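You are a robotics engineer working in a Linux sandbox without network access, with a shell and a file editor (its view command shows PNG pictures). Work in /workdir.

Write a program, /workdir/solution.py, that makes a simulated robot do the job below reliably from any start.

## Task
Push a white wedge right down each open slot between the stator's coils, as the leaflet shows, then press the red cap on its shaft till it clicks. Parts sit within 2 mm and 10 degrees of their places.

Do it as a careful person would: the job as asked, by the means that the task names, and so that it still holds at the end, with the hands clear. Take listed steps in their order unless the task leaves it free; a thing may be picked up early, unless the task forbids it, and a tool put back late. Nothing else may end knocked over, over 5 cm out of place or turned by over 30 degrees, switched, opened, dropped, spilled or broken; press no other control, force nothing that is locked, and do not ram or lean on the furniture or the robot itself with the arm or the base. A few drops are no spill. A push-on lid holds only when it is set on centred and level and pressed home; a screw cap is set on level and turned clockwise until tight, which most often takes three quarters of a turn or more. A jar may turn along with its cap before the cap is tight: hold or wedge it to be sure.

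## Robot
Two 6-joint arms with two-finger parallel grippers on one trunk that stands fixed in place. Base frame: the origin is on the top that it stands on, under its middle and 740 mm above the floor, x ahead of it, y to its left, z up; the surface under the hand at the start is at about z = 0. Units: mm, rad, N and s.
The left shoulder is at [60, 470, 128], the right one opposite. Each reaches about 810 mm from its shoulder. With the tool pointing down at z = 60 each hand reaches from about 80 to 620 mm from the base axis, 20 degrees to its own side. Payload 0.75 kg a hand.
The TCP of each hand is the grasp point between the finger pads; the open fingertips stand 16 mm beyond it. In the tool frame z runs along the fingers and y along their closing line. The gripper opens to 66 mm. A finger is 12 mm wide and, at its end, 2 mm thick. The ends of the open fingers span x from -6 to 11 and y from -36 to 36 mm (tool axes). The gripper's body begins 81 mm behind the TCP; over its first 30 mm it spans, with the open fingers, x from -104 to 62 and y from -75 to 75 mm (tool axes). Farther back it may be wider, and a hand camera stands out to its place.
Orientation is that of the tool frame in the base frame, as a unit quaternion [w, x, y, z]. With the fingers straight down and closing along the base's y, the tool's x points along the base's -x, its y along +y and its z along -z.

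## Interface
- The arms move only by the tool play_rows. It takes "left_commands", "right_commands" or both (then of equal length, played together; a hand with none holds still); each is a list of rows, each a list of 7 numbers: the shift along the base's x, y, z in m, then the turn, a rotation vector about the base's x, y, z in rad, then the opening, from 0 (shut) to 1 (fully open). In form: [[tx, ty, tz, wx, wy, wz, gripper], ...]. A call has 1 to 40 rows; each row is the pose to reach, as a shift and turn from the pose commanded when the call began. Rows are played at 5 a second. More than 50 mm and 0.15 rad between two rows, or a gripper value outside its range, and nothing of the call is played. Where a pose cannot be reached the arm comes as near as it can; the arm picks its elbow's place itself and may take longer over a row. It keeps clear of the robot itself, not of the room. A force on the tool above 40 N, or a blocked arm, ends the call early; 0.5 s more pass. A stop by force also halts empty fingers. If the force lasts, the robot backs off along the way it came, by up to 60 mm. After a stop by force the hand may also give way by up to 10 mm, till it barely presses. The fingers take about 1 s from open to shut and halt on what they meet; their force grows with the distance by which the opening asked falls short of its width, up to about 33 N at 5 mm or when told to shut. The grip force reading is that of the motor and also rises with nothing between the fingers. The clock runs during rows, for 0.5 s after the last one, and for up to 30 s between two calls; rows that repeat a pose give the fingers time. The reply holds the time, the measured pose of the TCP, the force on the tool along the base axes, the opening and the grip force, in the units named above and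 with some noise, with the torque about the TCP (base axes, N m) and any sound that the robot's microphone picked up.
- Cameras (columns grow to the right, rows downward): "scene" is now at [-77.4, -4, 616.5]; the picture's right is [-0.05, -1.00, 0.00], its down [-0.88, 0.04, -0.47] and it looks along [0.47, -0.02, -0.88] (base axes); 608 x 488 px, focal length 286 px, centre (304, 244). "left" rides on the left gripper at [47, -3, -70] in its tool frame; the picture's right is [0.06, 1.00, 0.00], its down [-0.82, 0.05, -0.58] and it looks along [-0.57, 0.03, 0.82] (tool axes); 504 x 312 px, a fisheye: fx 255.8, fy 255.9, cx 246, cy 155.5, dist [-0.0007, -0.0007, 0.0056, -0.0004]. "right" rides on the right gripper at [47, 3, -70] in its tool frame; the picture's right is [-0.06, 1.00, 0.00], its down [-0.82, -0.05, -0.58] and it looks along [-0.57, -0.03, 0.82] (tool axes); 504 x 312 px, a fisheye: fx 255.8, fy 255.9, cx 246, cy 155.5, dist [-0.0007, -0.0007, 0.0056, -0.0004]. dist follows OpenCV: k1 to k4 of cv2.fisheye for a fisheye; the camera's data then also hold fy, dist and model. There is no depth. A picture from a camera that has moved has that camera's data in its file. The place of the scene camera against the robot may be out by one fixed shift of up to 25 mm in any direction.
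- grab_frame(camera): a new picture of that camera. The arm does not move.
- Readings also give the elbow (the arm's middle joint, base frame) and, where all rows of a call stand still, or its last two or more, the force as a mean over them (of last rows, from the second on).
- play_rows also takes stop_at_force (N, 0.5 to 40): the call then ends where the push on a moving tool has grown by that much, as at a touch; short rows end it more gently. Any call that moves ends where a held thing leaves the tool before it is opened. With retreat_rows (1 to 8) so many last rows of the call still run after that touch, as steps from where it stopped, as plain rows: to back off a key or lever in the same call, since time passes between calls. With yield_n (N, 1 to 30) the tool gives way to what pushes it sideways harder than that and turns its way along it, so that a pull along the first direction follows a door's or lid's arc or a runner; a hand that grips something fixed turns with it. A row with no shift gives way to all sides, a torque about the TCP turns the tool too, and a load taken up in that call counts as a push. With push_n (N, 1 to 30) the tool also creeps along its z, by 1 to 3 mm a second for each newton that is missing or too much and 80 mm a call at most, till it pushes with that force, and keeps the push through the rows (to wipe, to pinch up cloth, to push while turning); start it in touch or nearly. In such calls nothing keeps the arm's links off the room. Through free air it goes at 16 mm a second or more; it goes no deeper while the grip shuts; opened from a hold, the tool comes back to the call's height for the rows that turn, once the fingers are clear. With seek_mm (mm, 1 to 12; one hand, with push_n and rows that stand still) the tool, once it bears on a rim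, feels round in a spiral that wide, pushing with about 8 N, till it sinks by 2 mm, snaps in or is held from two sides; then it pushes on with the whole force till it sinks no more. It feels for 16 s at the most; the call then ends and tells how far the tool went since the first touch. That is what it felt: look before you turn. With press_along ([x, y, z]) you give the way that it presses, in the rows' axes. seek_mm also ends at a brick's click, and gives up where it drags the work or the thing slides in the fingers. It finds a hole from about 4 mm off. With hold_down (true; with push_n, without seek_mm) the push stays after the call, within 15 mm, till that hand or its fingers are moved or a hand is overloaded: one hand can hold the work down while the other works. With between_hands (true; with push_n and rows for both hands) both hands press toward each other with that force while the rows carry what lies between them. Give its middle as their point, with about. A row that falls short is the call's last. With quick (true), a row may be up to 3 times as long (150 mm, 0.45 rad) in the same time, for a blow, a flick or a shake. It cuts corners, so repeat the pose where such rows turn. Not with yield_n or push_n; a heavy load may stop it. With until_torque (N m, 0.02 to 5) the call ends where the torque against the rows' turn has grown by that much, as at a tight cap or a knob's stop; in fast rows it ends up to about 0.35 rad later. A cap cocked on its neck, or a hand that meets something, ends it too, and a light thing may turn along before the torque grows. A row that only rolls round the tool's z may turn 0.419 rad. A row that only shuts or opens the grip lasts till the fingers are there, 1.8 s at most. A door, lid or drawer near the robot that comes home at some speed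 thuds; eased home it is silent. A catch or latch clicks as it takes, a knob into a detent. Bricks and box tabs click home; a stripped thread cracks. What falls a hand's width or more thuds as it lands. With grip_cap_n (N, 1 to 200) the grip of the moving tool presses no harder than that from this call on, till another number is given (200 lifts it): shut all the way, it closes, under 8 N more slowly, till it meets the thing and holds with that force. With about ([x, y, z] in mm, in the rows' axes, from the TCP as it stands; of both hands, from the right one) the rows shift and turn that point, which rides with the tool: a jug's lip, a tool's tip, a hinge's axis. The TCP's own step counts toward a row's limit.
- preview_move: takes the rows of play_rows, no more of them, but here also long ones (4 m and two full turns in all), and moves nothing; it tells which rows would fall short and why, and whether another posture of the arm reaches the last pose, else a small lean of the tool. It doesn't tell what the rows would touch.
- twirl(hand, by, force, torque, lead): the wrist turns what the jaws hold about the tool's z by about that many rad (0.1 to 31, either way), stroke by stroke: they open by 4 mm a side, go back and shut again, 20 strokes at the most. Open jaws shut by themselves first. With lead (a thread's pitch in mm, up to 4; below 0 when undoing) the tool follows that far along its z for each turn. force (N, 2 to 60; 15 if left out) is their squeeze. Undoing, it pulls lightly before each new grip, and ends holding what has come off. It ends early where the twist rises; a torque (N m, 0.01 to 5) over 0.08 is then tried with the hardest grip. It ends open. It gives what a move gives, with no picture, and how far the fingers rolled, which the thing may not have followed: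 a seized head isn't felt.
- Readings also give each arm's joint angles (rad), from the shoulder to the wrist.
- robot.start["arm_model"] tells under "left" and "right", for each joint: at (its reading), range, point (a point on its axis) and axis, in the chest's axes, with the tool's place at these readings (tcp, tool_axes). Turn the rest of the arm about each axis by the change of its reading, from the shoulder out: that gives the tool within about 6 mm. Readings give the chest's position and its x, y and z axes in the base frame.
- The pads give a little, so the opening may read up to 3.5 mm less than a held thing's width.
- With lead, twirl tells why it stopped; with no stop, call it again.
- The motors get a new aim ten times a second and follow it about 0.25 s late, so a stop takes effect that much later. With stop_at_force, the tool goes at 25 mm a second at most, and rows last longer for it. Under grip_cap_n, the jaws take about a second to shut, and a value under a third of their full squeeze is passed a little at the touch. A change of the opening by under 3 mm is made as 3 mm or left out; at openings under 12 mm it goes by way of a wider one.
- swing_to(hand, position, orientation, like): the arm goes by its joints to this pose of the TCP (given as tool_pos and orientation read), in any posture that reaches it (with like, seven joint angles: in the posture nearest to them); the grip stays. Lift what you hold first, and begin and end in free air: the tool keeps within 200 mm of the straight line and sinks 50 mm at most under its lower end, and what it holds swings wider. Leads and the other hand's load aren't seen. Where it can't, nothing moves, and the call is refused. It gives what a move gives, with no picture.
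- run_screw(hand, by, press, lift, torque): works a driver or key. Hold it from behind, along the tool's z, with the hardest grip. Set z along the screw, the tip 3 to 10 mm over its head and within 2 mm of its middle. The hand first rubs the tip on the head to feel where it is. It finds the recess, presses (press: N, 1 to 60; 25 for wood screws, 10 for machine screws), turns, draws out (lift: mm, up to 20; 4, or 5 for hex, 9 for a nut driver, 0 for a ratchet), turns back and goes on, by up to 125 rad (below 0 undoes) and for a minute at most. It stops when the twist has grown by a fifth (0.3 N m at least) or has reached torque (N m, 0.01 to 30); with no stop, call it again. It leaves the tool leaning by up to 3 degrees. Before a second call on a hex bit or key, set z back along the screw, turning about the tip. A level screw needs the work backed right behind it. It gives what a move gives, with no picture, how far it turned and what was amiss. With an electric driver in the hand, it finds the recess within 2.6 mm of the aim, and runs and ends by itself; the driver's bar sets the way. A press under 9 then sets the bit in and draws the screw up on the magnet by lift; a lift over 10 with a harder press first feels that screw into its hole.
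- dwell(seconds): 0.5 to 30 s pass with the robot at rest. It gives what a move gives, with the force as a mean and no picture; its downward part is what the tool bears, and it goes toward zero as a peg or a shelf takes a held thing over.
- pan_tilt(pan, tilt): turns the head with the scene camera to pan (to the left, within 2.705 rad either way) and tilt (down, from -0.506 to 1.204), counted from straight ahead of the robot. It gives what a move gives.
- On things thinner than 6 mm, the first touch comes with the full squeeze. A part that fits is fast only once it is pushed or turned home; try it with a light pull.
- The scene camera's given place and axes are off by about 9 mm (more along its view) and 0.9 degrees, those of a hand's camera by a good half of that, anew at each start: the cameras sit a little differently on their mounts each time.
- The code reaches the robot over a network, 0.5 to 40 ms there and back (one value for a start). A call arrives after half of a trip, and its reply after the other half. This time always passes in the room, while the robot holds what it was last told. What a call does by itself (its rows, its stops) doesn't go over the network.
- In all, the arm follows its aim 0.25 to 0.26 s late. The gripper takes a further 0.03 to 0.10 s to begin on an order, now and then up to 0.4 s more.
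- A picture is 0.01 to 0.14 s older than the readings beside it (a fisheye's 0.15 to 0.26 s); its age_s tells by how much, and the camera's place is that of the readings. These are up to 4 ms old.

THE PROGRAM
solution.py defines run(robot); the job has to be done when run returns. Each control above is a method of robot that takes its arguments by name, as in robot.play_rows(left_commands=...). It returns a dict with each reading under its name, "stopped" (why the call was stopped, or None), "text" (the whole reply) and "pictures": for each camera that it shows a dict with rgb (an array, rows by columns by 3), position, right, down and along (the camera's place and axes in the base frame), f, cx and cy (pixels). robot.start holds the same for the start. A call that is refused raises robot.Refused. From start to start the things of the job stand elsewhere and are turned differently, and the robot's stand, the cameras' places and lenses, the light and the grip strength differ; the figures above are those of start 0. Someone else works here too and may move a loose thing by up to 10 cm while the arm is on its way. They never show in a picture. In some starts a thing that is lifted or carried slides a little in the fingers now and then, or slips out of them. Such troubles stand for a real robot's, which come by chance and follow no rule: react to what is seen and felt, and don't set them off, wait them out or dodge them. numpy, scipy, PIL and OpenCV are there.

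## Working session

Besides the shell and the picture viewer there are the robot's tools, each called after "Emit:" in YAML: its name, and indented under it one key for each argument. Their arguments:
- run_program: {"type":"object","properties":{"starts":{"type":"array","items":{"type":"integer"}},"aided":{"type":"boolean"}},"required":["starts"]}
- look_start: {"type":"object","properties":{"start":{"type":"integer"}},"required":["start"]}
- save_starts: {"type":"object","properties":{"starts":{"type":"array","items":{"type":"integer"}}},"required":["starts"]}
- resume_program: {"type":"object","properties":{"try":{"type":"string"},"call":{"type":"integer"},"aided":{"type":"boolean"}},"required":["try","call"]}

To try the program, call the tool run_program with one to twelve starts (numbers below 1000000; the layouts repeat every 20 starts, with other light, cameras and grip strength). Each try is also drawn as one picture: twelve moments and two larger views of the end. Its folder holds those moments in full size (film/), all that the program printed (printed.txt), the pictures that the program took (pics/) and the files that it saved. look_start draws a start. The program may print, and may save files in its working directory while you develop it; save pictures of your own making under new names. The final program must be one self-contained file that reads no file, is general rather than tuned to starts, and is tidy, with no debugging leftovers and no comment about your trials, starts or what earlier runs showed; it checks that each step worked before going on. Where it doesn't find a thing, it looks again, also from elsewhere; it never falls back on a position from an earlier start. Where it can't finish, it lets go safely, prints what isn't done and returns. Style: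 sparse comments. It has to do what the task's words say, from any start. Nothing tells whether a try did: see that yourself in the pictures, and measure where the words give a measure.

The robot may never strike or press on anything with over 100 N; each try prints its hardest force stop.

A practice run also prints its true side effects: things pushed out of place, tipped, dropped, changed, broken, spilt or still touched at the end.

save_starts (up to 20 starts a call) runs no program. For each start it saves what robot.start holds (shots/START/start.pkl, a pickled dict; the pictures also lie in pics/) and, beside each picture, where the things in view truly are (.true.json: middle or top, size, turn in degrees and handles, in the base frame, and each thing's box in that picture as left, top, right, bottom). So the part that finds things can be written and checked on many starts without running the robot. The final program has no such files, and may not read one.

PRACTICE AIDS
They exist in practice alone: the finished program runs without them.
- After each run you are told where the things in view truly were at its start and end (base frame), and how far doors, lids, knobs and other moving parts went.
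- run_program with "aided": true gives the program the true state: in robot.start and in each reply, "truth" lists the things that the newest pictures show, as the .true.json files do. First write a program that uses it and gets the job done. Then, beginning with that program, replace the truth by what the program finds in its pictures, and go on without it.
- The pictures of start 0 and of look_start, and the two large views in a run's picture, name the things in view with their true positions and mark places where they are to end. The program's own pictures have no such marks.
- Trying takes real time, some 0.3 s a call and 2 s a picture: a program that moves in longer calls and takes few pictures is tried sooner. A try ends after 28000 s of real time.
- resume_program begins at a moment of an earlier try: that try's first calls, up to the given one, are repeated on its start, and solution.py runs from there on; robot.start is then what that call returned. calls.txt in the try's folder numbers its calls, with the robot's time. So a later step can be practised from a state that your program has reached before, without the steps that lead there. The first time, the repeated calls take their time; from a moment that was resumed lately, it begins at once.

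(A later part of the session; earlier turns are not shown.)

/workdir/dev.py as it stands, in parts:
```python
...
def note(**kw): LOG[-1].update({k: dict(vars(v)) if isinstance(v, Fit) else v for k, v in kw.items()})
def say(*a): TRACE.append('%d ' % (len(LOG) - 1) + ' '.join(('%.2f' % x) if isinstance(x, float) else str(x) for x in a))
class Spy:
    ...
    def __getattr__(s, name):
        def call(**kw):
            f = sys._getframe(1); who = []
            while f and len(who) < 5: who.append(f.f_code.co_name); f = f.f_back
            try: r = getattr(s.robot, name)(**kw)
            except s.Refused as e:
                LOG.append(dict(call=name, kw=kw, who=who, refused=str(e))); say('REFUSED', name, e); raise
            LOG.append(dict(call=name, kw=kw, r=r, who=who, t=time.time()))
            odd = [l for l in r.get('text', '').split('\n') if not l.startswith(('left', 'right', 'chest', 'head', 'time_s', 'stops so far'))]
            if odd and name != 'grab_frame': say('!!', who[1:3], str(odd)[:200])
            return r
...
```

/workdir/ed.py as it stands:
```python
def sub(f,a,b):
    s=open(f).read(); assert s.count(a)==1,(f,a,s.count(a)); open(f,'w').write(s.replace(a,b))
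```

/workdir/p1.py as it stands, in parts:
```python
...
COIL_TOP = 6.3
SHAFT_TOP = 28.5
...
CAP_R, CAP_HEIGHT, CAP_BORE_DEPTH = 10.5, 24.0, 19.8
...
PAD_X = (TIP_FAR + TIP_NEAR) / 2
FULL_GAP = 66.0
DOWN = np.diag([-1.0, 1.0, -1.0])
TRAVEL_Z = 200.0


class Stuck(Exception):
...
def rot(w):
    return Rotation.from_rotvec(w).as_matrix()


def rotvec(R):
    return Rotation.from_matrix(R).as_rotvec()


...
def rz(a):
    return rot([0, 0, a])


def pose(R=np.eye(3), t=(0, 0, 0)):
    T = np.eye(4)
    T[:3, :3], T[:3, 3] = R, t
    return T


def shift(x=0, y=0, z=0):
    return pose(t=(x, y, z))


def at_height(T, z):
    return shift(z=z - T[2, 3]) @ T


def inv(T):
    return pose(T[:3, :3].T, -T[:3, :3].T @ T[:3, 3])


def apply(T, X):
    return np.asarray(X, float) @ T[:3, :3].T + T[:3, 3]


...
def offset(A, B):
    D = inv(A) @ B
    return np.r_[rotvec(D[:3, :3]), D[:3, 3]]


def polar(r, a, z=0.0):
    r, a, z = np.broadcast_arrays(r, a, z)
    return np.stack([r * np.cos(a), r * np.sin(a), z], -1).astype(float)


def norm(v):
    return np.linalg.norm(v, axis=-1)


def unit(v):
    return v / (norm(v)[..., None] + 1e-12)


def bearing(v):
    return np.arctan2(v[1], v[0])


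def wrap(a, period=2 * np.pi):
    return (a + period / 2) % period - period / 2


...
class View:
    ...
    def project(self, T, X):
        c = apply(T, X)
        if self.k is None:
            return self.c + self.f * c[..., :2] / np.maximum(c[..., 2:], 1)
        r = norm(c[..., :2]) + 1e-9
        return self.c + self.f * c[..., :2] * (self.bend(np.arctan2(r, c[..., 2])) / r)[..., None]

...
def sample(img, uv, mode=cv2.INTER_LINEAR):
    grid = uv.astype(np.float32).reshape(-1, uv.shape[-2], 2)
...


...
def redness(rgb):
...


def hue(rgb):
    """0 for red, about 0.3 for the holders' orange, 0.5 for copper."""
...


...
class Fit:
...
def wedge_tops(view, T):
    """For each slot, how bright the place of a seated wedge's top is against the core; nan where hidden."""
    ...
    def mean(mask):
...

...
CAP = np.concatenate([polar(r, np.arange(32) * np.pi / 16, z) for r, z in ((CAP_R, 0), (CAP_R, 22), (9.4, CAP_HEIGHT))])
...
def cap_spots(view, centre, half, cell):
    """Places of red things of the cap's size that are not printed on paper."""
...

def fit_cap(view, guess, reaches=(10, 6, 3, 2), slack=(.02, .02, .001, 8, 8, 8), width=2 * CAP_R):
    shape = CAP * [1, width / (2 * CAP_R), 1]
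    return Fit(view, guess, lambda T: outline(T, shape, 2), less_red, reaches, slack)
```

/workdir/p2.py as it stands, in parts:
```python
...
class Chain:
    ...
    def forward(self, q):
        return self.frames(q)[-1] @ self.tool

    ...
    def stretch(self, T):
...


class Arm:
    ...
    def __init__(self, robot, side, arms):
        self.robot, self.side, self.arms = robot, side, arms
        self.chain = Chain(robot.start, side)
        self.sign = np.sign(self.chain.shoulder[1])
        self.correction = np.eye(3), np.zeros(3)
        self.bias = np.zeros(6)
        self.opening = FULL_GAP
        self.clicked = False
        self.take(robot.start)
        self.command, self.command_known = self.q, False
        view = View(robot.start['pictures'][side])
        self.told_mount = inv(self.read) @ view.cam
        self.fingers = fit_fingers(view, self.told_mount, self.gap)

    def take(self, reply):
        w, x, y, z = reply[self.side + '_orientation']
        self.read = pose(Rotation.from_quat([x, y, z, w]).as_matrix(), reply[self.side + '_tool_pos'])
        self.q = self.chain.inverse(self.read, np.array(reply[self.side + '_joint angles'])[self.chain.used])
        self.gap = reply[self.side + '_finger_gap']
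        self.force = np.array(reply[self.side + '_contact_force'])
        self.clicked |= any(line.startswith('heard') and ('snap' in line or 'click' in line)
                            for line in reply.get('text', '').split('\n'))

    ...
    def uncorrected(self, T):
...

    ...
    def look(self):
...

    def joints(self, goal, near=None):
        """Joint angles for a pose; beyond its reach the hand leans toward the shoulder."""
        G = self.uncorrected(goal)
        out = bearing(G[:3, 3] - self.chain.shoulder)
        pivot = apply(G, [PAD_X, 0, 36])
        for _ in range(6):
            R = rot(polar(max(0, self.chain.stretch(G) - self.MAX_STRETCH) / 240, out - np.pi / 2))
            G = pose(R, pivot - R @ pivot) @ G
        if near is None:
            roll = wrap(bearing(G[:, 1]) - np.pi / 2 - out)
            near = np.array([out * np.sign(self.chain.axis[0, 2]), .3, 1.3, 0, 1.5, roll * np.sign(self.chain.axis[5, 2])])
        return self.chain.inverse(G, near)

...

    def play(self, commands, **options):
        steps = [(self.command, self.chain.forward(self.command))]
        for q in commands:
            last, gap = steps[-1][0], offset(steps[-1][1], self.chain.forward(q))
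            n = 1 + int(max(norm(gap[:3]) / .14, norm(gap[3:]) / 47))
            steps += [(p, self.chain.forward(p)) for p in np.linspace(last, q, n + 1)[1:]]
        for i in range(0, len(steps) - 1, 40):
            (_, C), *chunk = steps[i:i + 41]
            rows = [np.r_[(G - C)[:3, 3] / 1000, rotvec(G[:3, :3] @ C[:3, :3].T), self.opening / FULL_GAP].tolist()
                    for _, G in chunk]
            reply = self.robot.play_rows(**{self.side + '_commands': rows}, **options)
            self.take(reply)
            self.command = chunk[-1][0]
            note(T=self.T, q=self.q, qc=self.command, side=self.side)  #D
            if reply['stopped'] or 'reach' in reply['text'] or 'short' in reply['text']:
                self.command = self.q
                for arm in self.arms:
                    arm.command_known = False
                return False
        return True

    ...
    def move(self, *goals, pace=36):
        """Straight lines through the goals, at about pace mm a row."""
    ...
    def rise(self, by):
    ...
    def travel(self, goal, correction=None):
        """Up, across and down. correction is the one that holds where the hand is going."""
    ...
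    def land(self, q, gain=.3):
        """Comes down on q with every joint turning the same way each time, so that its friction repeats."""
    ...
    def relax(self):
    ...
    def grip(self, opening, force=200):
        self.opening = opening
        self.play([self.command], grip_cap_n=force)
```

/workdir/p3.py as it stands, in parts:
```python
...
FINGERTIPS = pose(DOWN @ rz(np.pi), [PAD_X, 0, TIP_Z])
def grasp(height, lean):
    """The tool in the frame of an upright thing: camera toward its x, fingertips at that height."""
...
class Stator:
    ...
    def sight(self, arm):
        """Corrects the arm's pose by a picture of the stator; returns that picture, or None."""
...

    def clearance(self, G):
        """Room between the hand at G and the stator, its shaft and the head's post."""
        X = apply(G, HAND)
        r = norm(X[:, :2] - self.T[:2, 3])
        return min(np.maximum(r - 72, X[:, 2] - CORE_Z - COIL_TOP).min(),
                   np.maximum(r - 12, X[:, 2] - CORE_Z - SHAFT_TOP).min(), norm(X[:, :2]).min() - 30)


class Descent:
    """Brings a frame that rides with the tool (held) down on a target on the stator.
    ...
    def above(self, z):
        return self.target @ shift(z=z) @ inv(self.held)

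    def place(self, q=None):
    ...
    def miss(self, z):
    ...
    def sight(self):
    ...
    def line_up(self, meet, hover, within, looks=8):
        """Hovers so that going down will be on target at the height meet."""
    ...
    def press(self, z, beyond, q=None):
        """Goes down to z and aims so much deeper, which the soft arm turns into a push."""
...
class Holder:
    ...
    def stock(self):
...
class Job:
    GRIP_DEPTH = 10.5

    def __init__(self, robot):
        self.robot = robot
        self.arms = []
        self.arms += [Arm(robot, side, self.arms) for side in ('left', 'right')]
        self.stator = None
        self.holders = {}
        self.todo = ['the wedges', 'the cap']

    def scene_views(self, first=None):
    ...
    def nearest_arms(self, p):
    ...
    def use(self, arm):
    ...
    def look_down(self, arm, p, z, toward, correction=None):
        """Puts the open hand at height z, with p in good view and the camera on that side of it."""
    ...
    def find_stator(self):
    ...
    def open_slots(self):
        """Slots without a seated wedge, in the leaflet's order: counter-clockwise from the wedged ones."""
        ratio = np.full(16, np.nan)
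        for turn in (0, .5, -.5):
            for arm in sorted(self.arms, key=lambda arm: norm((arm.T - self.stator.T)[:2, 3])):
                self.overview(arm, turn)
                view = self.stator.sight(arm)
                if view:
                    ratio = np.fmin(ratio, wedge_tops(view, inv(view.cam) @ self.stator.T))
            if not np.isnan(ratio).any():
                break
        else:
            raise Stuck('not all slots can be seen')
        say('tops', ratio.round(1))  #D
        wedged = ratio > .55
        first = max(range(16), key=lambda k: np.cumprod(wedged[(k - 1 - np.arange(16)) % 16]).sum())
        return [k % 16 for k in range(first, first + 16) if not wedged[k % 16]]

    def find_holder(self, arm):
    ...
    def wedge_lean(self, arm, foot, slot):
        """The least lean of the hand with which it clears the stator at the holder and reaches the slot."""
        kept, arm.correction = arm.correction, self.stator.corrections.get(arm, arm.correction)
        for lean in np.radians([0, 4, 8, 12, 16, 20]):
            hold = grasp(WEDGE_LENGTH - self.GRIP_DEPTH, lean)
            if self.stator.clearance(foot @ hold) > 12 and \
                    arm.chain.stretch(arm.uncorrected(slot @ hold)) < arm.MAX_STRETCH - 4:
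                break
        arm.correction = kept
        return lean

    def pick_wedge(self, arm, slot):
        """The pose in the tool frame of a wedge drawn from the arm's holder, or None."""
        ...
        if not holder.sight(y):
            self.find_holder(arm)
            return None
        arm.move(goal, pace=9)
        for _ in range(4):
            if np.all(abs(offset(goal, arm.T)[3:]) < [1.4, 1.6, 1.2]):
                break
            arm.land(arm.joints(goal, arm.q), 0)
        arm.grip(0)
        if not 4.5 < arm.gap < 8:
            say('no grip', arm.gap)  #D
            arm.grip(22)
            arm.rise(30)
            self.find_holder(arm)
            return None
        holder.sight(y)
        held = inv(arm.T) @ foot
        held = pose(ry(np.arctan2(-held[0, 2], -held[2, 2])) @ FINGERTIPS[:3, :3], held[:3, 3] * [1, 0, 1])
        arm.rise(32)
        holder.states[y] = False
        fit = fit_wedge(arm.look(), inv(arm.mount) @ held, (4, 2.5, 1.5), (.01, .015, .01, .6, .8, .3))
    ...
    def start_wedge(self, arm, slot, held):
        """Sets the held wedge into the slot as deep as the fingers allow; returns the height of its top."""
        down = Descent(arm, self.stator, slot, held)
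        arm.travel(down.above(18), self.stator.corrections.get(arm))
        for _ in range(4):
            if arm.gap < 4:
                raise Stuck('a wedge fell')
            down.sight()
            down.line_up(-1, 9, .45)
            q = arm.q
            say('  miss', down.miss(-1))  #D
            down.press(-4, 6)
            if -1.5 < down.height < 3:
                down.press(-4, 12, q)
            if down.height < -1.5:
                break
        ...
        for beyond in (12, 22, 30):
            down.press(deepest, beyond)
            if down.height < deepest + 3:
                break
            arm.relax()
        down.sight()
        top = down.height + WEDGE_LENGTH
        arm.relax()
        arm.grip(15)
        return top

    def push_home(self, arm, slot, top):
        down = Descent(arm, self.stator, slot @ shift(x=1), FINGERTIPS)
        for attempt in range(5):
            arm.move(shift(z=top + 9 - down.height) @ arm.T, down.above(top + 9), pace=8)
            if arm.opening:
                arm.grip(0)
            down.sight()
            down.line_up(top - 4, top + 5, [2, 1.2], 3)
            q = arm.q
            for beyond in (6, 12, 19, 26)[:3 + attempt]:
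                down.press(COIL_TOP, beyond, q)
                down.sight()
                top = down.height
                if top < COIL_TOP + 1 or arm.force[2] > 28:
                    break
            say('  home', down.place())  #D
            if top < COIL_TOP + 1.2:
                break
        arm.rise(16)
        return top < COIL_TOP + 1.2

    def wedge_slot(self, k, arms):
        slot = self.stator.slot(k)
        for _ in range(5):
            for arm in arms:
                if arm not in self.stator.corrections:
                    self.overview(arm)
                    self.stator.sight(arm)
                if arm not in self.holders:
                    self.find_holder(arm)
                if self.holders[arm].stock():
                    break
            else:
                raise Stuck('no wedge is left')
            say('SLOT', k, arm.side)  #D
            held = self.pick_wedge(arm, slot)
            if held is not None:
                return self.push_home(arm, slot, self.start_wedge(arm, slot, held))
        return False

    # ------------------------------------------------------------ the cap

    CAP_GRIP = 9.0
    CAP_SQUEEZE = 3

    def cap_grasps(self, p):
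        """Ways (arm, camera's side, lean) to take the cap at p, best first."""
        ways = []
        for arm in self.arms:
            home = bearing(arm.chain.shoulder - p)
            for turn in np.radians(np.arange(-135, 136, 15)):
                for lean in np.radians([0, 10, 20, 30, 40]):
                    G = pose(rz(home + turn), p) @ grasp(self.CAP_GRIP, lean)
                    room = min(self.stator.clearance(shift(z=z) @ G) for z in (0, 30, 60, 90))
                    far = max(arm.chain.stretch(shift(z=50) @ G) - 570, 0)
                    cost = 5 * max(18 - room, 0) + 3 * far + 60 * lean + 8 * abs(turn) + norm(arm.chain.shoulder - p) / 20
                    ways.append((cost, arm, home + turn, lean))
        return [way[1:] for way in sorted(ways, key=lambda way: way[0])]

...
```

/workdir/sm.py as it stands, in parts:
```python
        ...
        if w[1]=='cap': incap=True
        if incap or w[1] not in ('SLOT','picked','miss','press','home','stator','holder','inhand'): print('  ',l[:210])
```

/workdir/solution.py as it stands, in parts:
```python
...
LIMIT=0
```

```bash
cd /workdir && cp p1.py p1_019.py && cp p2.py p2_019.py && cp p3.py p3_019.py && cat > e20.py <<'E'
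from ed import sub
sub('p1.py','''def fit_cap(view, guess, reaches=(10, 6, 3, 2), slack=(.02, .02, .001, 8, 8, 8), width=2 * CAP_R):
    shape = CAP * [1, width / (2 * CAP_R), 1]
    return''','''def fit_cap(view, guess, reaches=(10, 6, 3, 2), slack=(.02, .02, .001, 8, 8, 8), shape=CAP):
    return''')
sub('p2.py','''    def joints(self, goal, near=None):
        """Joint angles for a pose; beyond its reach the hand leans toward the shoulder."""
        G = self.uncorrected(goal)
        out = bearing(G[:3, 3] - self.chain.shoulder)
        pivot = apply(G, [PAD_X, 0, 36])
        for _ in range(6):
            R = rot(polar(max(0, self.chain.stretch(G) - self.MAX_STRETCH) / 240, out - np.pi / 2))
            G = pose(R, pivot - R @ pivot) @ G
        if near is None:
''','''    def within_reach(self, goal, point=(PAD_X, 0, 36)):
        """Beyond its reach the hand leans toward the shoulder, about this point of the tool frame."""
        pivot = apply(goal, point)
        axis = polar(1, bearing(pivot - self.chain.shoulder) - np.pi / 2)
        for _ in range(6):
            R = rot(axis * max(0, self.chain.stretch(self.uncorrected(goal)) - self.MAX_STRETCH) / 240)
            goal = pose(R, pivot - R @ pivot) @ goal
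        return goal

    def joints(self, goal, near=None):
        G = self.uncorrected(self.within_reach(goal))
        if near is None:
            out = bearing(G[:3, 3] - self.chain.shoulder)
''')
sub('p2.py','''    def play(self, commands, **options):
        steps = [(self.command, self.chain.forward(self.command))]
        for q in commands:
            last, gap = steps[-1][0], offset(steps[-1][1], self.chain.forward(q))
            n = 1 + int(max(norm(gap[:3]) / .14, norm(gap[3:]) / 47))
            steps += [(p, self.chain.forward(p)) for p in np.linspace(last, q, n + 1)[1:]]
        for i in range(0, len(steps) - 1, 40):
            (_, C), *chunk = steps[i:i + 41]
            rows = [np.r_[(G - C)[:3, 3] / 1000, rotvec(G[:3, :3] @ C[:3, :3].T), self.opening / FULL_GAP].tolist()
                    for _, G in chunk]
            reply = self.robot.play_rows(**{self.side + '_commands': rows}, **options)
            self.take(reply)
            self.command = chunk[-1][0]
''','''    def rows(self, commands):
        C = self.chain.forward(self.command)
        return {self.side + '_commands': [
            np.r_[(G - C)[:3, 3] / 1000, rotvec(G[:3, :3] @ C[:3, :3].T), self.opening / FULL_GAP].tolist()
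            for G in map(self.chain.forward, commands)]}

    def can_reach(self, *goals):
        path = [self.command]
        for goal in goals:
            path.extend(np.linspace(path[-1], self.joints(goal), 4)[1:])
        try:
            text = self.robot.preview_move(**self.rows(path))['text']
        except self.robot.Refused:
            return False
        return 'short by' not in text

    def play(self, commands, **options):
        path = [self.command]
        for q in commands:
            step = offset(self.chain.forward(path[-1]), self.chain.forward(q))
            path.extend(np.linspace(path[-1], q, 2 + int(max(norm(step[:3]) / .14, norm(step[3:]) / 47)))[1:])
        for i in range(1, len(path), 40):
            reply = self.robot.play_rows(**self.rows(path[i:i + 40]), **options)
            self.take(reply)
            self.command = path[i:i + 40][-1]
''')
sub('p2.py','''        self.clicked = False
        self.take(robot.start)''','''        self.clicked = False
        self.taken_at = None
        self.take(robot.start)''')
sub('p2.py','''        self.play([self.command], grip_cap_n=force)
''','''        self.play([self.command], grip_cap_n=force)

    def take_hold(self, opening, force=200):
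        self.taken_at = self.T, self.correction
        self.grip(opening, force)

    def let_go(self, opening):
        self.grip(opening)
        self.taken_at = None

    def put_back(self):
        T, correction = self.taken_at
        self.travel(shift(z=30) @ T, correction)
        self.move(T, pace=6)
        self.relax()
        self.let_go(self.gap + 14)
''')
sub('p2.py','def take(self, reply)','def update(self, reply)')
s=open('p2.py').read().replace('self.take(','self.update('); open('p2.py','w').write(s)

sub('p3.py','norm(X[:, :2]).min() - 30)','norm(X[:, :2]).min() - 42)')
sub('p3.py','''        return self.target @ shift(z=z) @ inv(self.held)''','''        return self.arm.within_reach(self.target @ shift(z=z) @ inv(self.held), self.held[:3, 3])''')
sub('p3.py',"""        self.todo = ['the wedges', 'the cap']
""","""        self.undone = 'the wedges and the cap'
""")
sub('p3.py','''        arm.grip(0)
        if not 4.5 < arm.gap < 8:
            say('no grip', arm.gap)  #D
            arm.grip(22)
''','''        arm.take_hold(0)
        if not 4.5 < arm.gap < 8:
            say('no grip', arm.gap)  #D
            arm.let_go(22)
''')
sub('p3.py','''returns the height of its top."""''','''returns its top's height, None if it fell."""''')
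sub('p3.py','''                raise Stuck('a wedge fell')
''','''                arm.let_go(22)
                return None
''')
sub('p3.py','''        arm.grip(15)
''','''        arm.let_go(15)
''')
s=open('p3.py').read()
a=s.index("        arm.rise(16)\n        return top < COIL_TOP + 1.2")
s=s[:a]+'''        arm.rise(16)
        if top > COIL_TOP + 2.5:
            raise Stuck('a wedge does not go right down')

    def supplier(self, arms):
        """The first of these arms whose holder still has a wedge."""
        for look_again in (False, True):
            for arm in arms:
                if look_again or arm not in self.holders:
                    self.find_holder(arm)
                if self.holders[arm].stock():
                    return arm
        raise Stuck('no wedge is left in the holders')

    def wedge_slot(self, k, arms):
        slot = self.stator.slot(k)
        for _ in range(6):
            arm = self.supplier(arms)
            say('SLOT', k, arm.side)  #D
            held = self.pick_wedge(arm, slot)
            top = None if held is None else self.start_wedge(arm, slot, held)
            if top is None:
                continue
            self.push_home(arm, slot, top)
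            if self.stator.whiteness(arm)[k] > WEDGED or k not in self.open_slots():
                return
        raise Stuck('a slot stays open')

    # ------------------------------------------------------------ the cap

    def cap_grasps(self, p, failed=()):
        """Ways (arm, camera's side, lean) to take the cap at p, best first."""
        ways = []
        for arm in self.arms:
            home = bearing(arm.chain.shoulder - p)
            for turn in np.radians(np.arange(-135, 136, 15)):
                tried = sum(other is arm and abs(wrap(toward - home - turn)) < .3 for other, toward in failed)
                for lean in np.radians([0, 10, 20, 30, 40]):
                    G = pose(rz(home + turn), p) @ grasp(CAP_GRIP, lean)
                    room = min(self.stator.clearance(shift(z=z) @ G) for z in (0, 30, 60, 90))
                    far = max(arm.chain.stretch(shift(z=50) @ G) - 570, 0)
                    cost = (5 * max(18 - room, 0) + 20 * max(6 - room, 0) + 3 * far + 60 * lean + 8 * abs(turn)
                            + norm(arm.chain.shoulder - p) / 20 + 15 * tried)
                    ways.append((cost, arm, home + turn, lean))
        return [way[1:] for way in sorted(ways, key=lambda way: way[0])]

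    def choose_cap_grasp(self, p, failed):
        ways = self.cap_grasps(p, failed)
        for margin, count in ((20, 8), (8, 16), (0, 32)):
            for arm, toward, lean in ways[:count]:
                G = pose(rz(toward), p) @ grasp(CAP_GRIP, lean)
                self.use(arm)
                if arm.can_reach(at_height(G, TRAVEL_Z), G, pose(t=-margin * unit(p)) @ G):
                    say('cap grasp', arm.side, np.degrees([toward, lean]), margin, ways.index((arm, toward, lean)), self.stator.clearance(G))  #D
                    return arm, toward, lean
        raise Stuck('the cap is out of reach')

    def sight_cap(self, arm, p):
        """Where the hand's camera sees the cap near p, or None."""
        view = arm.look()
        fit = max((fit_cap(view, inv(view.cam) @ pose(t=spot)) for spot in [p, *cap_spots(view, p, 130, 1)]),
                  key=lambda f: f.share * (f.count > 15))
        note(fit=fit, tag='cap')  #D
        say('cap', (view.cam @ fit.T)[:3, 3], fit.count, fit.share)  #D
        return (view.cam @ fit.T)[:3, 3] if fit.share > .5 and fit.count > 15 else None

    def find_cap(self):
        for scene in self.scene_views():
            for p in cap_spots(scene, [250, 0], 450, 2):
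                arm, toward, _ = self.cap_grasps(p)[0]
                self.look_down(arm, p, TRAVEL_Z, toward, self.stator.corrections.get(arm))
                p = self.sight_cap(arm, p)
                if p is not None:
                    return p * [1, 1, 0]
        raise Stuck('the cap is not to be found')

    def reach_cap(self, arm, p, hold):
        """Brings the open fingers down around the cap; returns where it stands, or None."""
        arm.opening = 40
        arm.travel(pose(t=p + [0, 0, 40]) @ hold, self.stator.corrections.get(arm))
        for step in range(6):
            seen = self.sight_cap(arm, p)
            if seen is None or norm(seen - p) > (8 if step else 25):
                return None
            p, goal = seen, pose(t=seen) @ hold
            say('  off', offset(goal, arm.T)[3:])  #D
            leeway = 1 if step < 3 and arm.command_known else 1.8
            if np.all(abs(offset(goal, arm.T)[3:]) < np.multiply([1.3, 2.5, 2], leeway)):
                return p
            if not arm.command_known:
                return None
            if step:
                arm.land(arm.joints(goal, arm.q), 0)
            else:
                arm.move(shift(z=24) @ goal, goal, pace=9)
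        return None

    def cap_in_hand(self, arm, view, held, swing=.008):
        """The cap's pose in the tool frame, or None. It may have slid, and swung about the fingertips."""
        shape = CAP * [1, min((arm.gap + 1.3) / (2 * CAP_R), 1), 1] - [0, 0, CAP_GRIP]
        guess = inv(arm.mount) @ held @ shift(z=CAP_GRIP)
        fit = fit_cap(view, guess, (14, 8, 4, 2, 2), (.01, swing, .001, 1, 1, 1.5), shape)
        if fit.share < .45:
            fit = max(fit, fit_cap(view, guess, (24, 14, 8, 4, 2, 2), (.05, .2, .001, 3, 1, 4), shape),
                      key=lambda f: f.share)
        note(fit2=fit)  #D
        say('cap held', held[:3, 3], offset(guess, fit.T) * [57, 57, 57, 1, 1, 1], fit.count, fit.share, arm.gap)  #D
        if fit.share > .35:
            return arm.mount @ fit.T @ shift(z=-CAP_GRIP)
        middle = sample(view.rgb, view.project(guess, polar(3, np.arange(6), 2))).mean(0)
        return held if redness(middle) > .3 and hue(middle) < .19 else None

    def pick_cap(self):
        failed = []
        for _ in range(8):
            p = self.find_cap()
            arm, toward, lean = self.choose_cap_grasp(p, failed[1:])
            failed.append((arm, toward))
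            p = self.reach_cap(arm, p, pose(rz(toward)) @ grasp(CAP_GRIP, lean))
            if p is None:
                continue
            arm.take_hold(2 * CAP_R - 3, force=14)
            held = inv(arm.T) @ pose(rz(toward), p)
            held[1, 3] = 0
            arm.rise(30)
            held = self.cap_in_hand(arm, arm.look(), held)
            if held is not None:
                return arm, held
            arm.put_back()
        raise Stuck('the cap cannot be picked up')

    def shaft(self, arm):
        centre = self.stator.T[:3, 3]
        return pose(rz(bearing(arm.chain.shoulder - centre)), centre + [0, 0, SHAFT_TOP])

    def start_cap(self, arm, held):
        """Slides the held cap down the shaft and lets go; False if it fell on the way."""
        down = Descent(arm, self.stator, self.shaft(arm), held)
        arm.travel(down.above(22), self.stator.corrections.get(arm))
        for attempt in range(5):
            down.held = self.cap_in_hand(arm, down.sight(), down.held, .15 if attempt else .008)
            if down.held is None:
                arm.let_go(40)
                return False
            down.line_up(-1, 8, .6)
            say('  miss', down.miss(-1))  #D
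            q = arm.q
            down.press(-9, 2)
            if down.height < -6:
                break
            down.sight()  #D
            say('  MISS', down.place())  #D
            arm.rise(16 - down.height)
        else:
            raise Stuck('the cap does not go onto the shaft')
        down.press(3 - CAP_BORE_DEPTH, 2, q)
        down.sight()
        arm.relax()
        arm.let_go(36)
        return True

    def click_cap(self, arm):
        down = Descent(arm, self.stator, self.shaft(arm), FINGERTIPS)
        home = CAP_HEIGHT - CAP_BORE_DEPTH
        for most in (28, 34, 40):
            arm.move(shift(z=CAP_HEIGHT + 8 - down.height) @ arm.T, down.above(CAP_HEIGHT + 8), pace=10)
            arm.grip(0)
            down.sight()
            down.line_up(home, CAP_HEIGHT + 2, 1.5, 3)
            q = arm.q
            for beyond in (10, 18, 26, 33, 40):
                down.press(home, beyond, q)
                if arm.clicked or arm.force[2] > most or not arm.command_known:
                    break
            down.sight()
            say('cap top', down.place(), arm.clicked)  #D
            if arm.clicked and down.height < home + 2:
                arm.rise(25)
                return
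        raise Stuck('the cap does not click')

    def put_cap_on(self):
        for _ in range(3):
            arm, held = self.pick_cap()
            arm.clicked = False
            if self.start_cap(arm, held):
                self.click_cap(arm)
                return
        raise Stuck('the cap keeps slipping')

    # ------------------------------------------------------------ the whole

    def work(self):
        self.find_stator()
        slots = self.open_slots()
        for _ in range(3):
            if not slots:
                break
            arms = self.nearest_arms(self.stator.slot(slots[0])[:3, 3] - self.stator.T[:3, 3])
            slots = slots[:LIMIT]  #D
            for i, k in enumerate(slots):
                self.undone = '%d wedge(s) and the cap' % (len(slots) - i)
                self.wedge_slot(k, arms)
            if LIMIT < 11: slots = []; break  #D
            slots = self.open_slots()
        if slots:
            raise Stuck('slots stay open')
        self.undone = 'the cap'
        self.put_cap_on()

    def clear_hands(self):
        for arm in sorted(self.arms, key=lambda arm: abs(arm.T[1, 3])):
            for step in [arm.put_back] * bool(arm.taken_at) + [arm.park]:
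                try:
                    step()
                except (Stuck, self.robot.Refused) as why:
                    print('The %s hand is not clear: %s.' % (arm.side, why))


def run(robot):
    job = Job(robot)
    try:
        job.work()
        print('Every slot holds a wedge and the cap has clicked.')
    except (Stuck, robot.Refused) as why:
        print('Not done: %s; %s.' % (job.undone, why))
    finally:
        job.clear_hands()
'''
s=s.replace('''    GRIP_DEPTH = 10.5

''','').replace('WEDGE_LENGTH - self.GRIP_DEPTH','WEDGE_GRIP')
open('p3.py','w').write(s)
sub('p1.py','''FULL_GAP = 66.0
''','''FULL_GAP = 66.0
WEDGE_GRIP, CAP_GRIP = 20.5, 14.0
WEDGED = .55
''')
sub('p3.py','''    def clearance(self, G):''','''    def whiteness(self, arm):
        view = self.sight(arm)
        if view: say('  white', wedge_tops(view, inv(view.cam) @ self.T).round(1))  #D
        return wedge_tops(view, inv(view.cam) @ self.T) if view else np.full(16, np.nan)

    def clearance(self, G):''')
sub('p3.py','''                view = self.stator.sight(arm)
                if view:
                    ratio = np.fmin(ratio, wedge_tops(view, inv(view.cam) @ self.stator.T))
''','''                ratio = np.fmin(ratio, self.stator.whiteness(arm))
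''')
sub('p3.py','ratio > .55','ratio > WEDGED')
sub('dev.py',"if not l.startswith(('left', 'right', 'chest', 'head', 'time_s', 'stops so far'))]","if not l.startswith(('left_', 'right_', 'chest', 'head', 'time_s', 'stops so far'))]")
sub('sm.py',"'holder','inhand')","'holder','inhand','white')")
E
python3 e20.py && python3 build.py dev LIMIT=0 && python3 -c "import sol"
```

```text
(no output)
```

Emit:
run_program:
  starts: [1,8,19,18,2,15]
  aided: true

```text
start 1: the program ran to its end; ended at 84 s after 54 calls; force stops 0; side effects: none; picture: runs/020_start1/film.png
truly, at the start (base frame, mm): hard slot wedge middle [178.0, 214.0, 22.0], turned -114.0 degrees; hard slot wedge middle [214.0, 198.0, 22.0], turned -114.0 degrees; hard slot wedge middle [251.0, 182.0, 22.0], turned -114.0 degrees; hard slot wedge middle [288.0, 166.0, 22.0], turned -114.0 degrees; hard slot wedge middle [324.0, 150.0, 22.0], turned -114.0 degrees; hard slot wedge middle [361.0, 134.0, 22.0], turned -114.0 degrees; hard slot wedge middle [82.0, -231.0, 22.0], turned -85.0 degrees; hard slot wedge middle [122.0, -227.0, 22.0], turned -85.0 degrees; hard slot wedge middle [161.0, -223.0, 22.0], turned -85.0 degrees; hard slot wedge middle [201.0, -219.0, 22.0], turned -85.0 degrees; hard slot wedge middle [241.0, -215.0, 22.0], turned -85.0 degrees; shaft cap middle [109.0, 7.0, 12.0], turned -78.0 degrees; half-wedged stator middle [260.0, 0.0, 74.0], turned -90.0 degrees; wedge holder middle [269.0, 174.0, 8.0], turned -114.0 degrees; wedge holder middle [181.0, -221.0, 8.0], turned -85.0 degrees; wedging leaflet middle [567.0, 52.0, 133.0], turned -98.0 degrees
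truly, at the end (base frame, mm): hard slot wedge middle [251.0, 182.0, 22.0], turned -114.0 degrees; hard slot wedge middle [288.0, 166.0, 22.0], turned -114.0 degrees; hard slot wedge middle [324.0, 150.0, 22.0], turned -114.0 degrees; hard slot wedge middle [361.0, 134.0, 22.0], turned -114.0 degrees; hard slot wedge middle [82.0, -231.0, 22.0], turned -85.0 degrees; hard slot wedge middle [122.0, -227.0, 22.0], turned -85.0 degrees; hard slot wedge middle [161.0, -223.0, 22.0], turned -85.0 degrees; hard slot wedge middle [201.0, -219.0, 22.0], turned -85.0 degrees; hard slot wedge middle [241.0, -215.0, 22.0], turned -85.0 degrees; shaft cap middle [260.0, 0.0, 130.0], turned -62.0 degrees; wedge holder middle [269.0, 174.0, 8.0], turned -114.0 degrees; wedge holder middle [181.0, -221.0, 8.0], turned -85.0 degrees; half-wedged stator middle [260.0, 0.0, 74.0], turned -90.0 degrees; wedging leaflet middle [567.0, 52.0, 133.0], turned -98.0 degrees
Every slot holds a wedge and the cap has clicked.

start 8: the program ran to its end; ended at 76 s after 45 calls; force stops 0; side effects: none; picture: runs/020_start8/film.png
truly, at the start (base frame, mm): hard slot wedge middle [81.0, 241.0, 22.0], turned -88.0 degrees; hard slot wedge middle [121.0, 243.0, 22.0], turned -88.0 degrees; hard slot wedge middle [161.0, 245.0, 22.0], turned -88.0 degrees; hard slot wedge middle [200.0, 246.0, 22.0], turned -88.0 degrees; hard slot wedge middle [232.0, -193.0, 22.0], turned -87.0 degrees; hard slot wedge middle [272.0, -191.0, 22.0], turned -87.0 degrees; hard slot wedge middle [312.0, -188.0, 22.0], turned -87.0 degrees; hard slot wedge middle [352.0, -186.0, 22.0], turned -87.0 degrees; hard slot wedge middle [392.0, -183.0, 22.0], turned -87.0 degrees;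 shaft cap middle [100.0, 5.0, 12.0], turned -50.0 degrees; half-wedged stator middle [310.0, 50.0, 74.0], turned -90.0 degrees; wedge holder middle [180.0, 245.0, 8.0], turned -88.0 degrees; wedging leaflet middle [592.0, 98.0, 133.0], turned -106.0 degrees; wedge holder middle [332.0, -187.0, 8.0], turned -87.0 degrees
truly, at the end (base frame, mm): hard slot wedge middle [81.0, 241.0, 22.0], turned -88.0 degrees; hard slot wedge middle [121.0, 243.0, 22.0], turned -88.0 degrees; hard slot wedge middle [161.0, 245.0, 22.0], turned -88.0 degrees; hard slot wedge middle [200.0, 246.0, 22.0], turned -88.0 degrees; hard slot wedge middle [232.0, -193.0, 22.0], turned -87.0 degrees; hard slot wedge middle [272.0, -191.0, 22.0], turned -87.0 degrees; hard slot wedge middle [312.0, -188.0, 22.0], turned -87.0 degrees; hard slot wedge middle [352.0, -186.0, 22.0], turned -87.0 degrees; hard slot wedge middle [392.0, -183.0, 22.0], turned -87.0 degrees; shaft cap middle [310.0, 50.0, 130.0], turned -115.0 degrees; wedge holder middle [332.0, -187.0, 8.0], turned -87.0 degrees; wedge holder middle [180.0, 245.0, 8.0], turned -88.0 degrees; half-wedged stator middle [310.0, 50.0, 74.0], turned -90.0 degrees; wedging leaflet middle [592.0, 98.0, 133.0], turned -106.0 degrees
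Every slot holds a wedge and the cap has clicked.

start 19: the program ran to its end; ended at 112 s after 76 calls; force stops 0; side effects: none; picture: runs/020_start19/film.png
truly, at the start (base frame, mm): hard slot wedge middle [136.0, 255.0, 22.0], turned -117.0 degrees; hard slot wedge middle [172.0, 237.0, 22.0], turned -117.0 degrees; hard slot wedge middle [207.0, 219.0, 22.0], turned -117.0 degrees; hard slot wedge middle [243.0, 201.0, 22.0], turned -117.0 degrees; hard slot wedge middle [279.0, 183.0, 22.0], turned -117.0 degrees; hard slot wedge middle [314.0, 165.0, 22.0], turned -117.0 degrees; hard slot wedge middle [178.0, -209.0, 22.0], turned -99.0 degrees; hard slot wedge middle [217.0, -215.0, 22.0], turned -99.0 degrees; hard slot wedge middle [257.0, -221.0, 22.0], turned -99.0 degrees; hard slot wedge middle [296.0, -227.0, 22.0], turned -99.0 degrees; hard slot wedge middle [336.0, -233.0, 22.0], turned -99.0 degrees; shaft cap middle [291.0, -103.0, 12.0], turned -101.0 degrees; half-wedged stator middle [360.0, 0.0, 74.0], turned -90.0 degrees; wedge holder middle [277.0, -224.0, 8.0], turned -99.0 degrees; wedge holder middle [225.0, 210.0, 8.0], turned -117.0 degrees
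truly, at the end (base frame, mm): hard slot wedge middle [243.0, 201.0, 22.0], turned -117.0 degrees; hard slot wedge middle [279.0, 183.0, 22.0], turned -117.0 degrees; hard slot wedge middle [314.0, 165.0, 22.0], turned -117.0 degrees; hard slot wedge middle [178.0, -209.0, 22.0], turned -99.0 degrees; hard slot wedge middle [217.0, -215.0, 22.0], turned -99.0 degrees; hard slot wedge middle [257.0, -221.0, 22.0], turned -99.0 degrees; hard slot wedge middle [336.0, -233.0, 22.0], turned -99.0 degrees; shaft cap middle [360.0, 0.0, 130.0], turned -43.0 degrees; wedge holder middle [277.0, -224.0, 8.0], turned -99.0 degrees; wedge holder middle [225.0, 210.0, 8.0], turned -117.0 degrees; half-wedged stator middle [360.0, 0.0, 74.0], turned -90.0 degrees
Every slot holds a wedge and the cap has clicked.

start 18: the program ran to its end; ended at 79 s after 49 calls; force stops 0; side effects: none; picture: runs/020_start18/film.png
truly, at the start (base frame, mm): hard slot wedge middle [107.0, 239.0, 22.0], turned -94.0 degrees; hard slot wedge middle [147.0, 236.0, 22.0], turned -94.0 degrees; hard slot wedge middle [187.0, 233.0, 22.0], turned -94.0 degrees; hard slot wedge middle [227.0, 230.0, 22.0], turned -94.0 degrees; hard slot wedge middle [267.0, 227.0, 22.0], turned -94.0 degrees; hard slot wedge middle [307.0, 225.0, 22.0], turned -94.0 degrees; hard slot wedge middle [137.0, -271.0, 22.0], turned -73.0 degrees; hard slot wedge middle [175.0, -259.0, 22.0], turned -73.0 degrees; hard slot wedge middle [214.0, -247.0, 22.0], turned -73.0 degrees; hard slot wedge middle [252.0, -235.0, 22.0], turned -73.0 degrees; hard slot wedge middle [290.0, -224.0, 22.0], turned -73.0 degrees; shaft cap middle [158.0, -130.0, 12.0], turned -100.0 degrees; half-wedged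 stator middle [260.0, 0.0, 74.0], turned -90.0 degrees; wedge holder middle [233.0, -241.0, 8.0], turned -73.0 degrees; wedge holder middle [207.0, 232.0, 8.0], turned -94.0 degrees; wedging leaflet middle [544.0, 5.0, 133.0], turned -103.0 degrees
truly, at the end (base frame, mm): hard slot wedge middle [187.0, 233.0, 22.0], turned -94.0 degrees; hard slot wedge middle [227.0, 230.0, 22.0], turned -94.0 degrees; hard slot wedge middle [267.0, 227.0, 22.0], turned -94.0 degrees; hard slot wedge middle [307.0, 225.0, 22.0], turned -94.0 degrees; hard slot wedge middle [137.0, -271.0, 22.0], turned -73.0 degrees; hard slot wedge middle [175.0, -259.0, 22.0], turned -73.0 degrees; hard slot wedge middle [252.0, -235.0, 22.0], turned -73.0 degrees; hard slot wedge middle [290.0, -224.0, 22.0], turned -73.0 degrees; shaft cap middle [260.0, 0.0, 130.0], turned -172.0 degrees; wedge holder middle [233.0, -241.0, 8.0], turned -73.0 degrees; wedge holder middle [207.0, 232.0, 8.0], turned -94.0 degrees; half-wedged stator middle [260.0, 0.0, 74.0], turned -90.0 degrees
Every slot holds a wedge and the cap has clicked.

start 2: the program ran to its end; ended at 88 s after 52 calls; force stops 0; side effects: none; picture: runs/020_start2/film.png
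truly, at the start (base frame, mm): hard slot wedge middle [100.0, 214.0, 22.0], turned -101.0 degrees; hard slot wedge middle [140.0, 207.0, 22.0], turned -101.0 degrees; hard slot wedge middle [179.0, 199.0, 22.0], turned -101.0 degrees; hard slot wedge middle [218.0, 191.0, 22.0], turned -101.0 degrees; hard slot wedge middle [257.0, 183.0, 22.0], turned -101.0 degrees; hard slot wedge middle [297.0, 176.0, 22.0], turned -101.0 degrees; hard slot wedge middle [191.0, -202.0, 22.0], turned -73.0 degrees; hard slot wedge middle [229.0, -190.0, 22.0], turned -73.0 degrees; hard slot wedge middle [267.0, -178.0, 22.0], turned -73.0 degrees; hard slot wedge middle [305.0, -166.0, 22.0], turned -73.0 degrees; hard slot wedge middle [343.0, -155.0, 22.0], turned -73.0 degrees; shaft cap middle [231.0, -74.0, 12.0], turned 23.0 degrees; half-wedged stator middle [310.0, 50.0, 74.0], turned -90.0 degrees; wedge holder middle [286.0, -172.0, 8.0], turned -73.0 degrees; wedge holder middle [198.0, 195.0, 8.0], turned -101.0 degrees; wedging leaflet middle [573.0, -2.0, 133.0], turned -78.0 degrees
truly, at the end (base frame, mm): hard slot wedge middle [140.0, 207.0, 22.0], turned -101.0 degrees; hard slot wedge middle [179.0, 199.0, 22.0], turned -101.0 degrees; hard slot wedge middle [218.0, 191.0, 22.0], turned -101.0 degrees; hard slot wedge middle [257.0, 183.0, 22.0], turned -101.0 degrees; hard slot wedge middle [297.0, 176.0, 22.0], turned -101.0 degrees; hard slot wedge middle [191.0, -202.0, 22.0], turned -73.0 degrees; hard slot wedge middle [229.0, -190.0, 22.0], turned -73.0 degrees; hard slot wedge middle [267.0, -178.0, 22.0], turned -73.0 degrees; hard slot wedge middle [305.0, -166.0, 22.0], turned -73.0 degrees; hard slot wedge middle [343.0, -155.0, 22.0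], turned -73.0 degrees; shaft cap middle [254.0, -67.0, 10.0], turned 84.0 degrees; wedge holder middle [286.0, -172.0, 8.0], turned -73.0 degrees; wedge holder middle [198.0, 195.0, 8.0], turned -101.0 degrees; half-wedged stator middle [310.0, 50.0, 74.0], turned -90.0 degrees
Not done: the cap; the cap is not to be found.

start 15: the program ran to its end; ended at 85 s after 58 calls; force stops 0; side effects: none; picture: runs/020_start15/film.png
truly, at the start (base frame, mm): hard slot wedge middle [257.0, -256.0, 22.0], turned 73.0 degrees; hard slot wedge middle [219.0, -244.0, 22.0], turned 73.0 degrees; hard slot wedge middle [181.0, -233.0, 22.0], turned 73.0 degrees; hard slot wedge middle [142.0, -221.0, 22.0], turned 73.0 degrees; hard slot wedge middle [104.0, -210.0, 22.0], turned 73.0 degrees; hard slot wedge middle [66.0, -198.0, 22.0], turned 73.0 degrees; hard slot wedge middle [240.0, 236.0, 22.0], turned 83.0 degrees; hard slot wedge middle [200.0, 240.0, 22.0], turned 83.0 degrees; hard slot wedge middle [160.0, 245.0, 22.0], turned 83.0 degrees; hard slot wedge middle [120.0, 250.0, 22.0], turned 83.0 degrees; hard slot wedge middle [81.0, 255.0, 22.0], turned 83.0 degrees; shaft cap middle [165.0, 93.0, 12.0], turned -11.0 degrees; half-wedged stator middle [140.0, 0.0, 74.0], turned 90.0 degrees; wedge holder middle [162.0, -227.0, 8.0], turned 73.0 degrees; wedge holder middle [140.0, 248.0, 8.0], turned 83.0 degrees
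truly, at the end (base frame, mm): hard slot wedge middle [257.0, -256.0, 22.0], turned 73.0 degrees; hard slot wedge middle [219.0, -244.0, 22.0], turned 73.0 degrees; shaft cap middle [140.0, 0.0, 130.0], turned 16.0 degrees; wedge holder middle [162.0, -227.0, 8.0], turned 73.0 degrees; wedge holder middle [140.0, 248.0, 8.0], turned 83.0 degrees; half-wedged stator middle [140.0, 0.0, 74.0], turned 90.0 degrees
Every slot holds a wedge and the cap has clicked.
```

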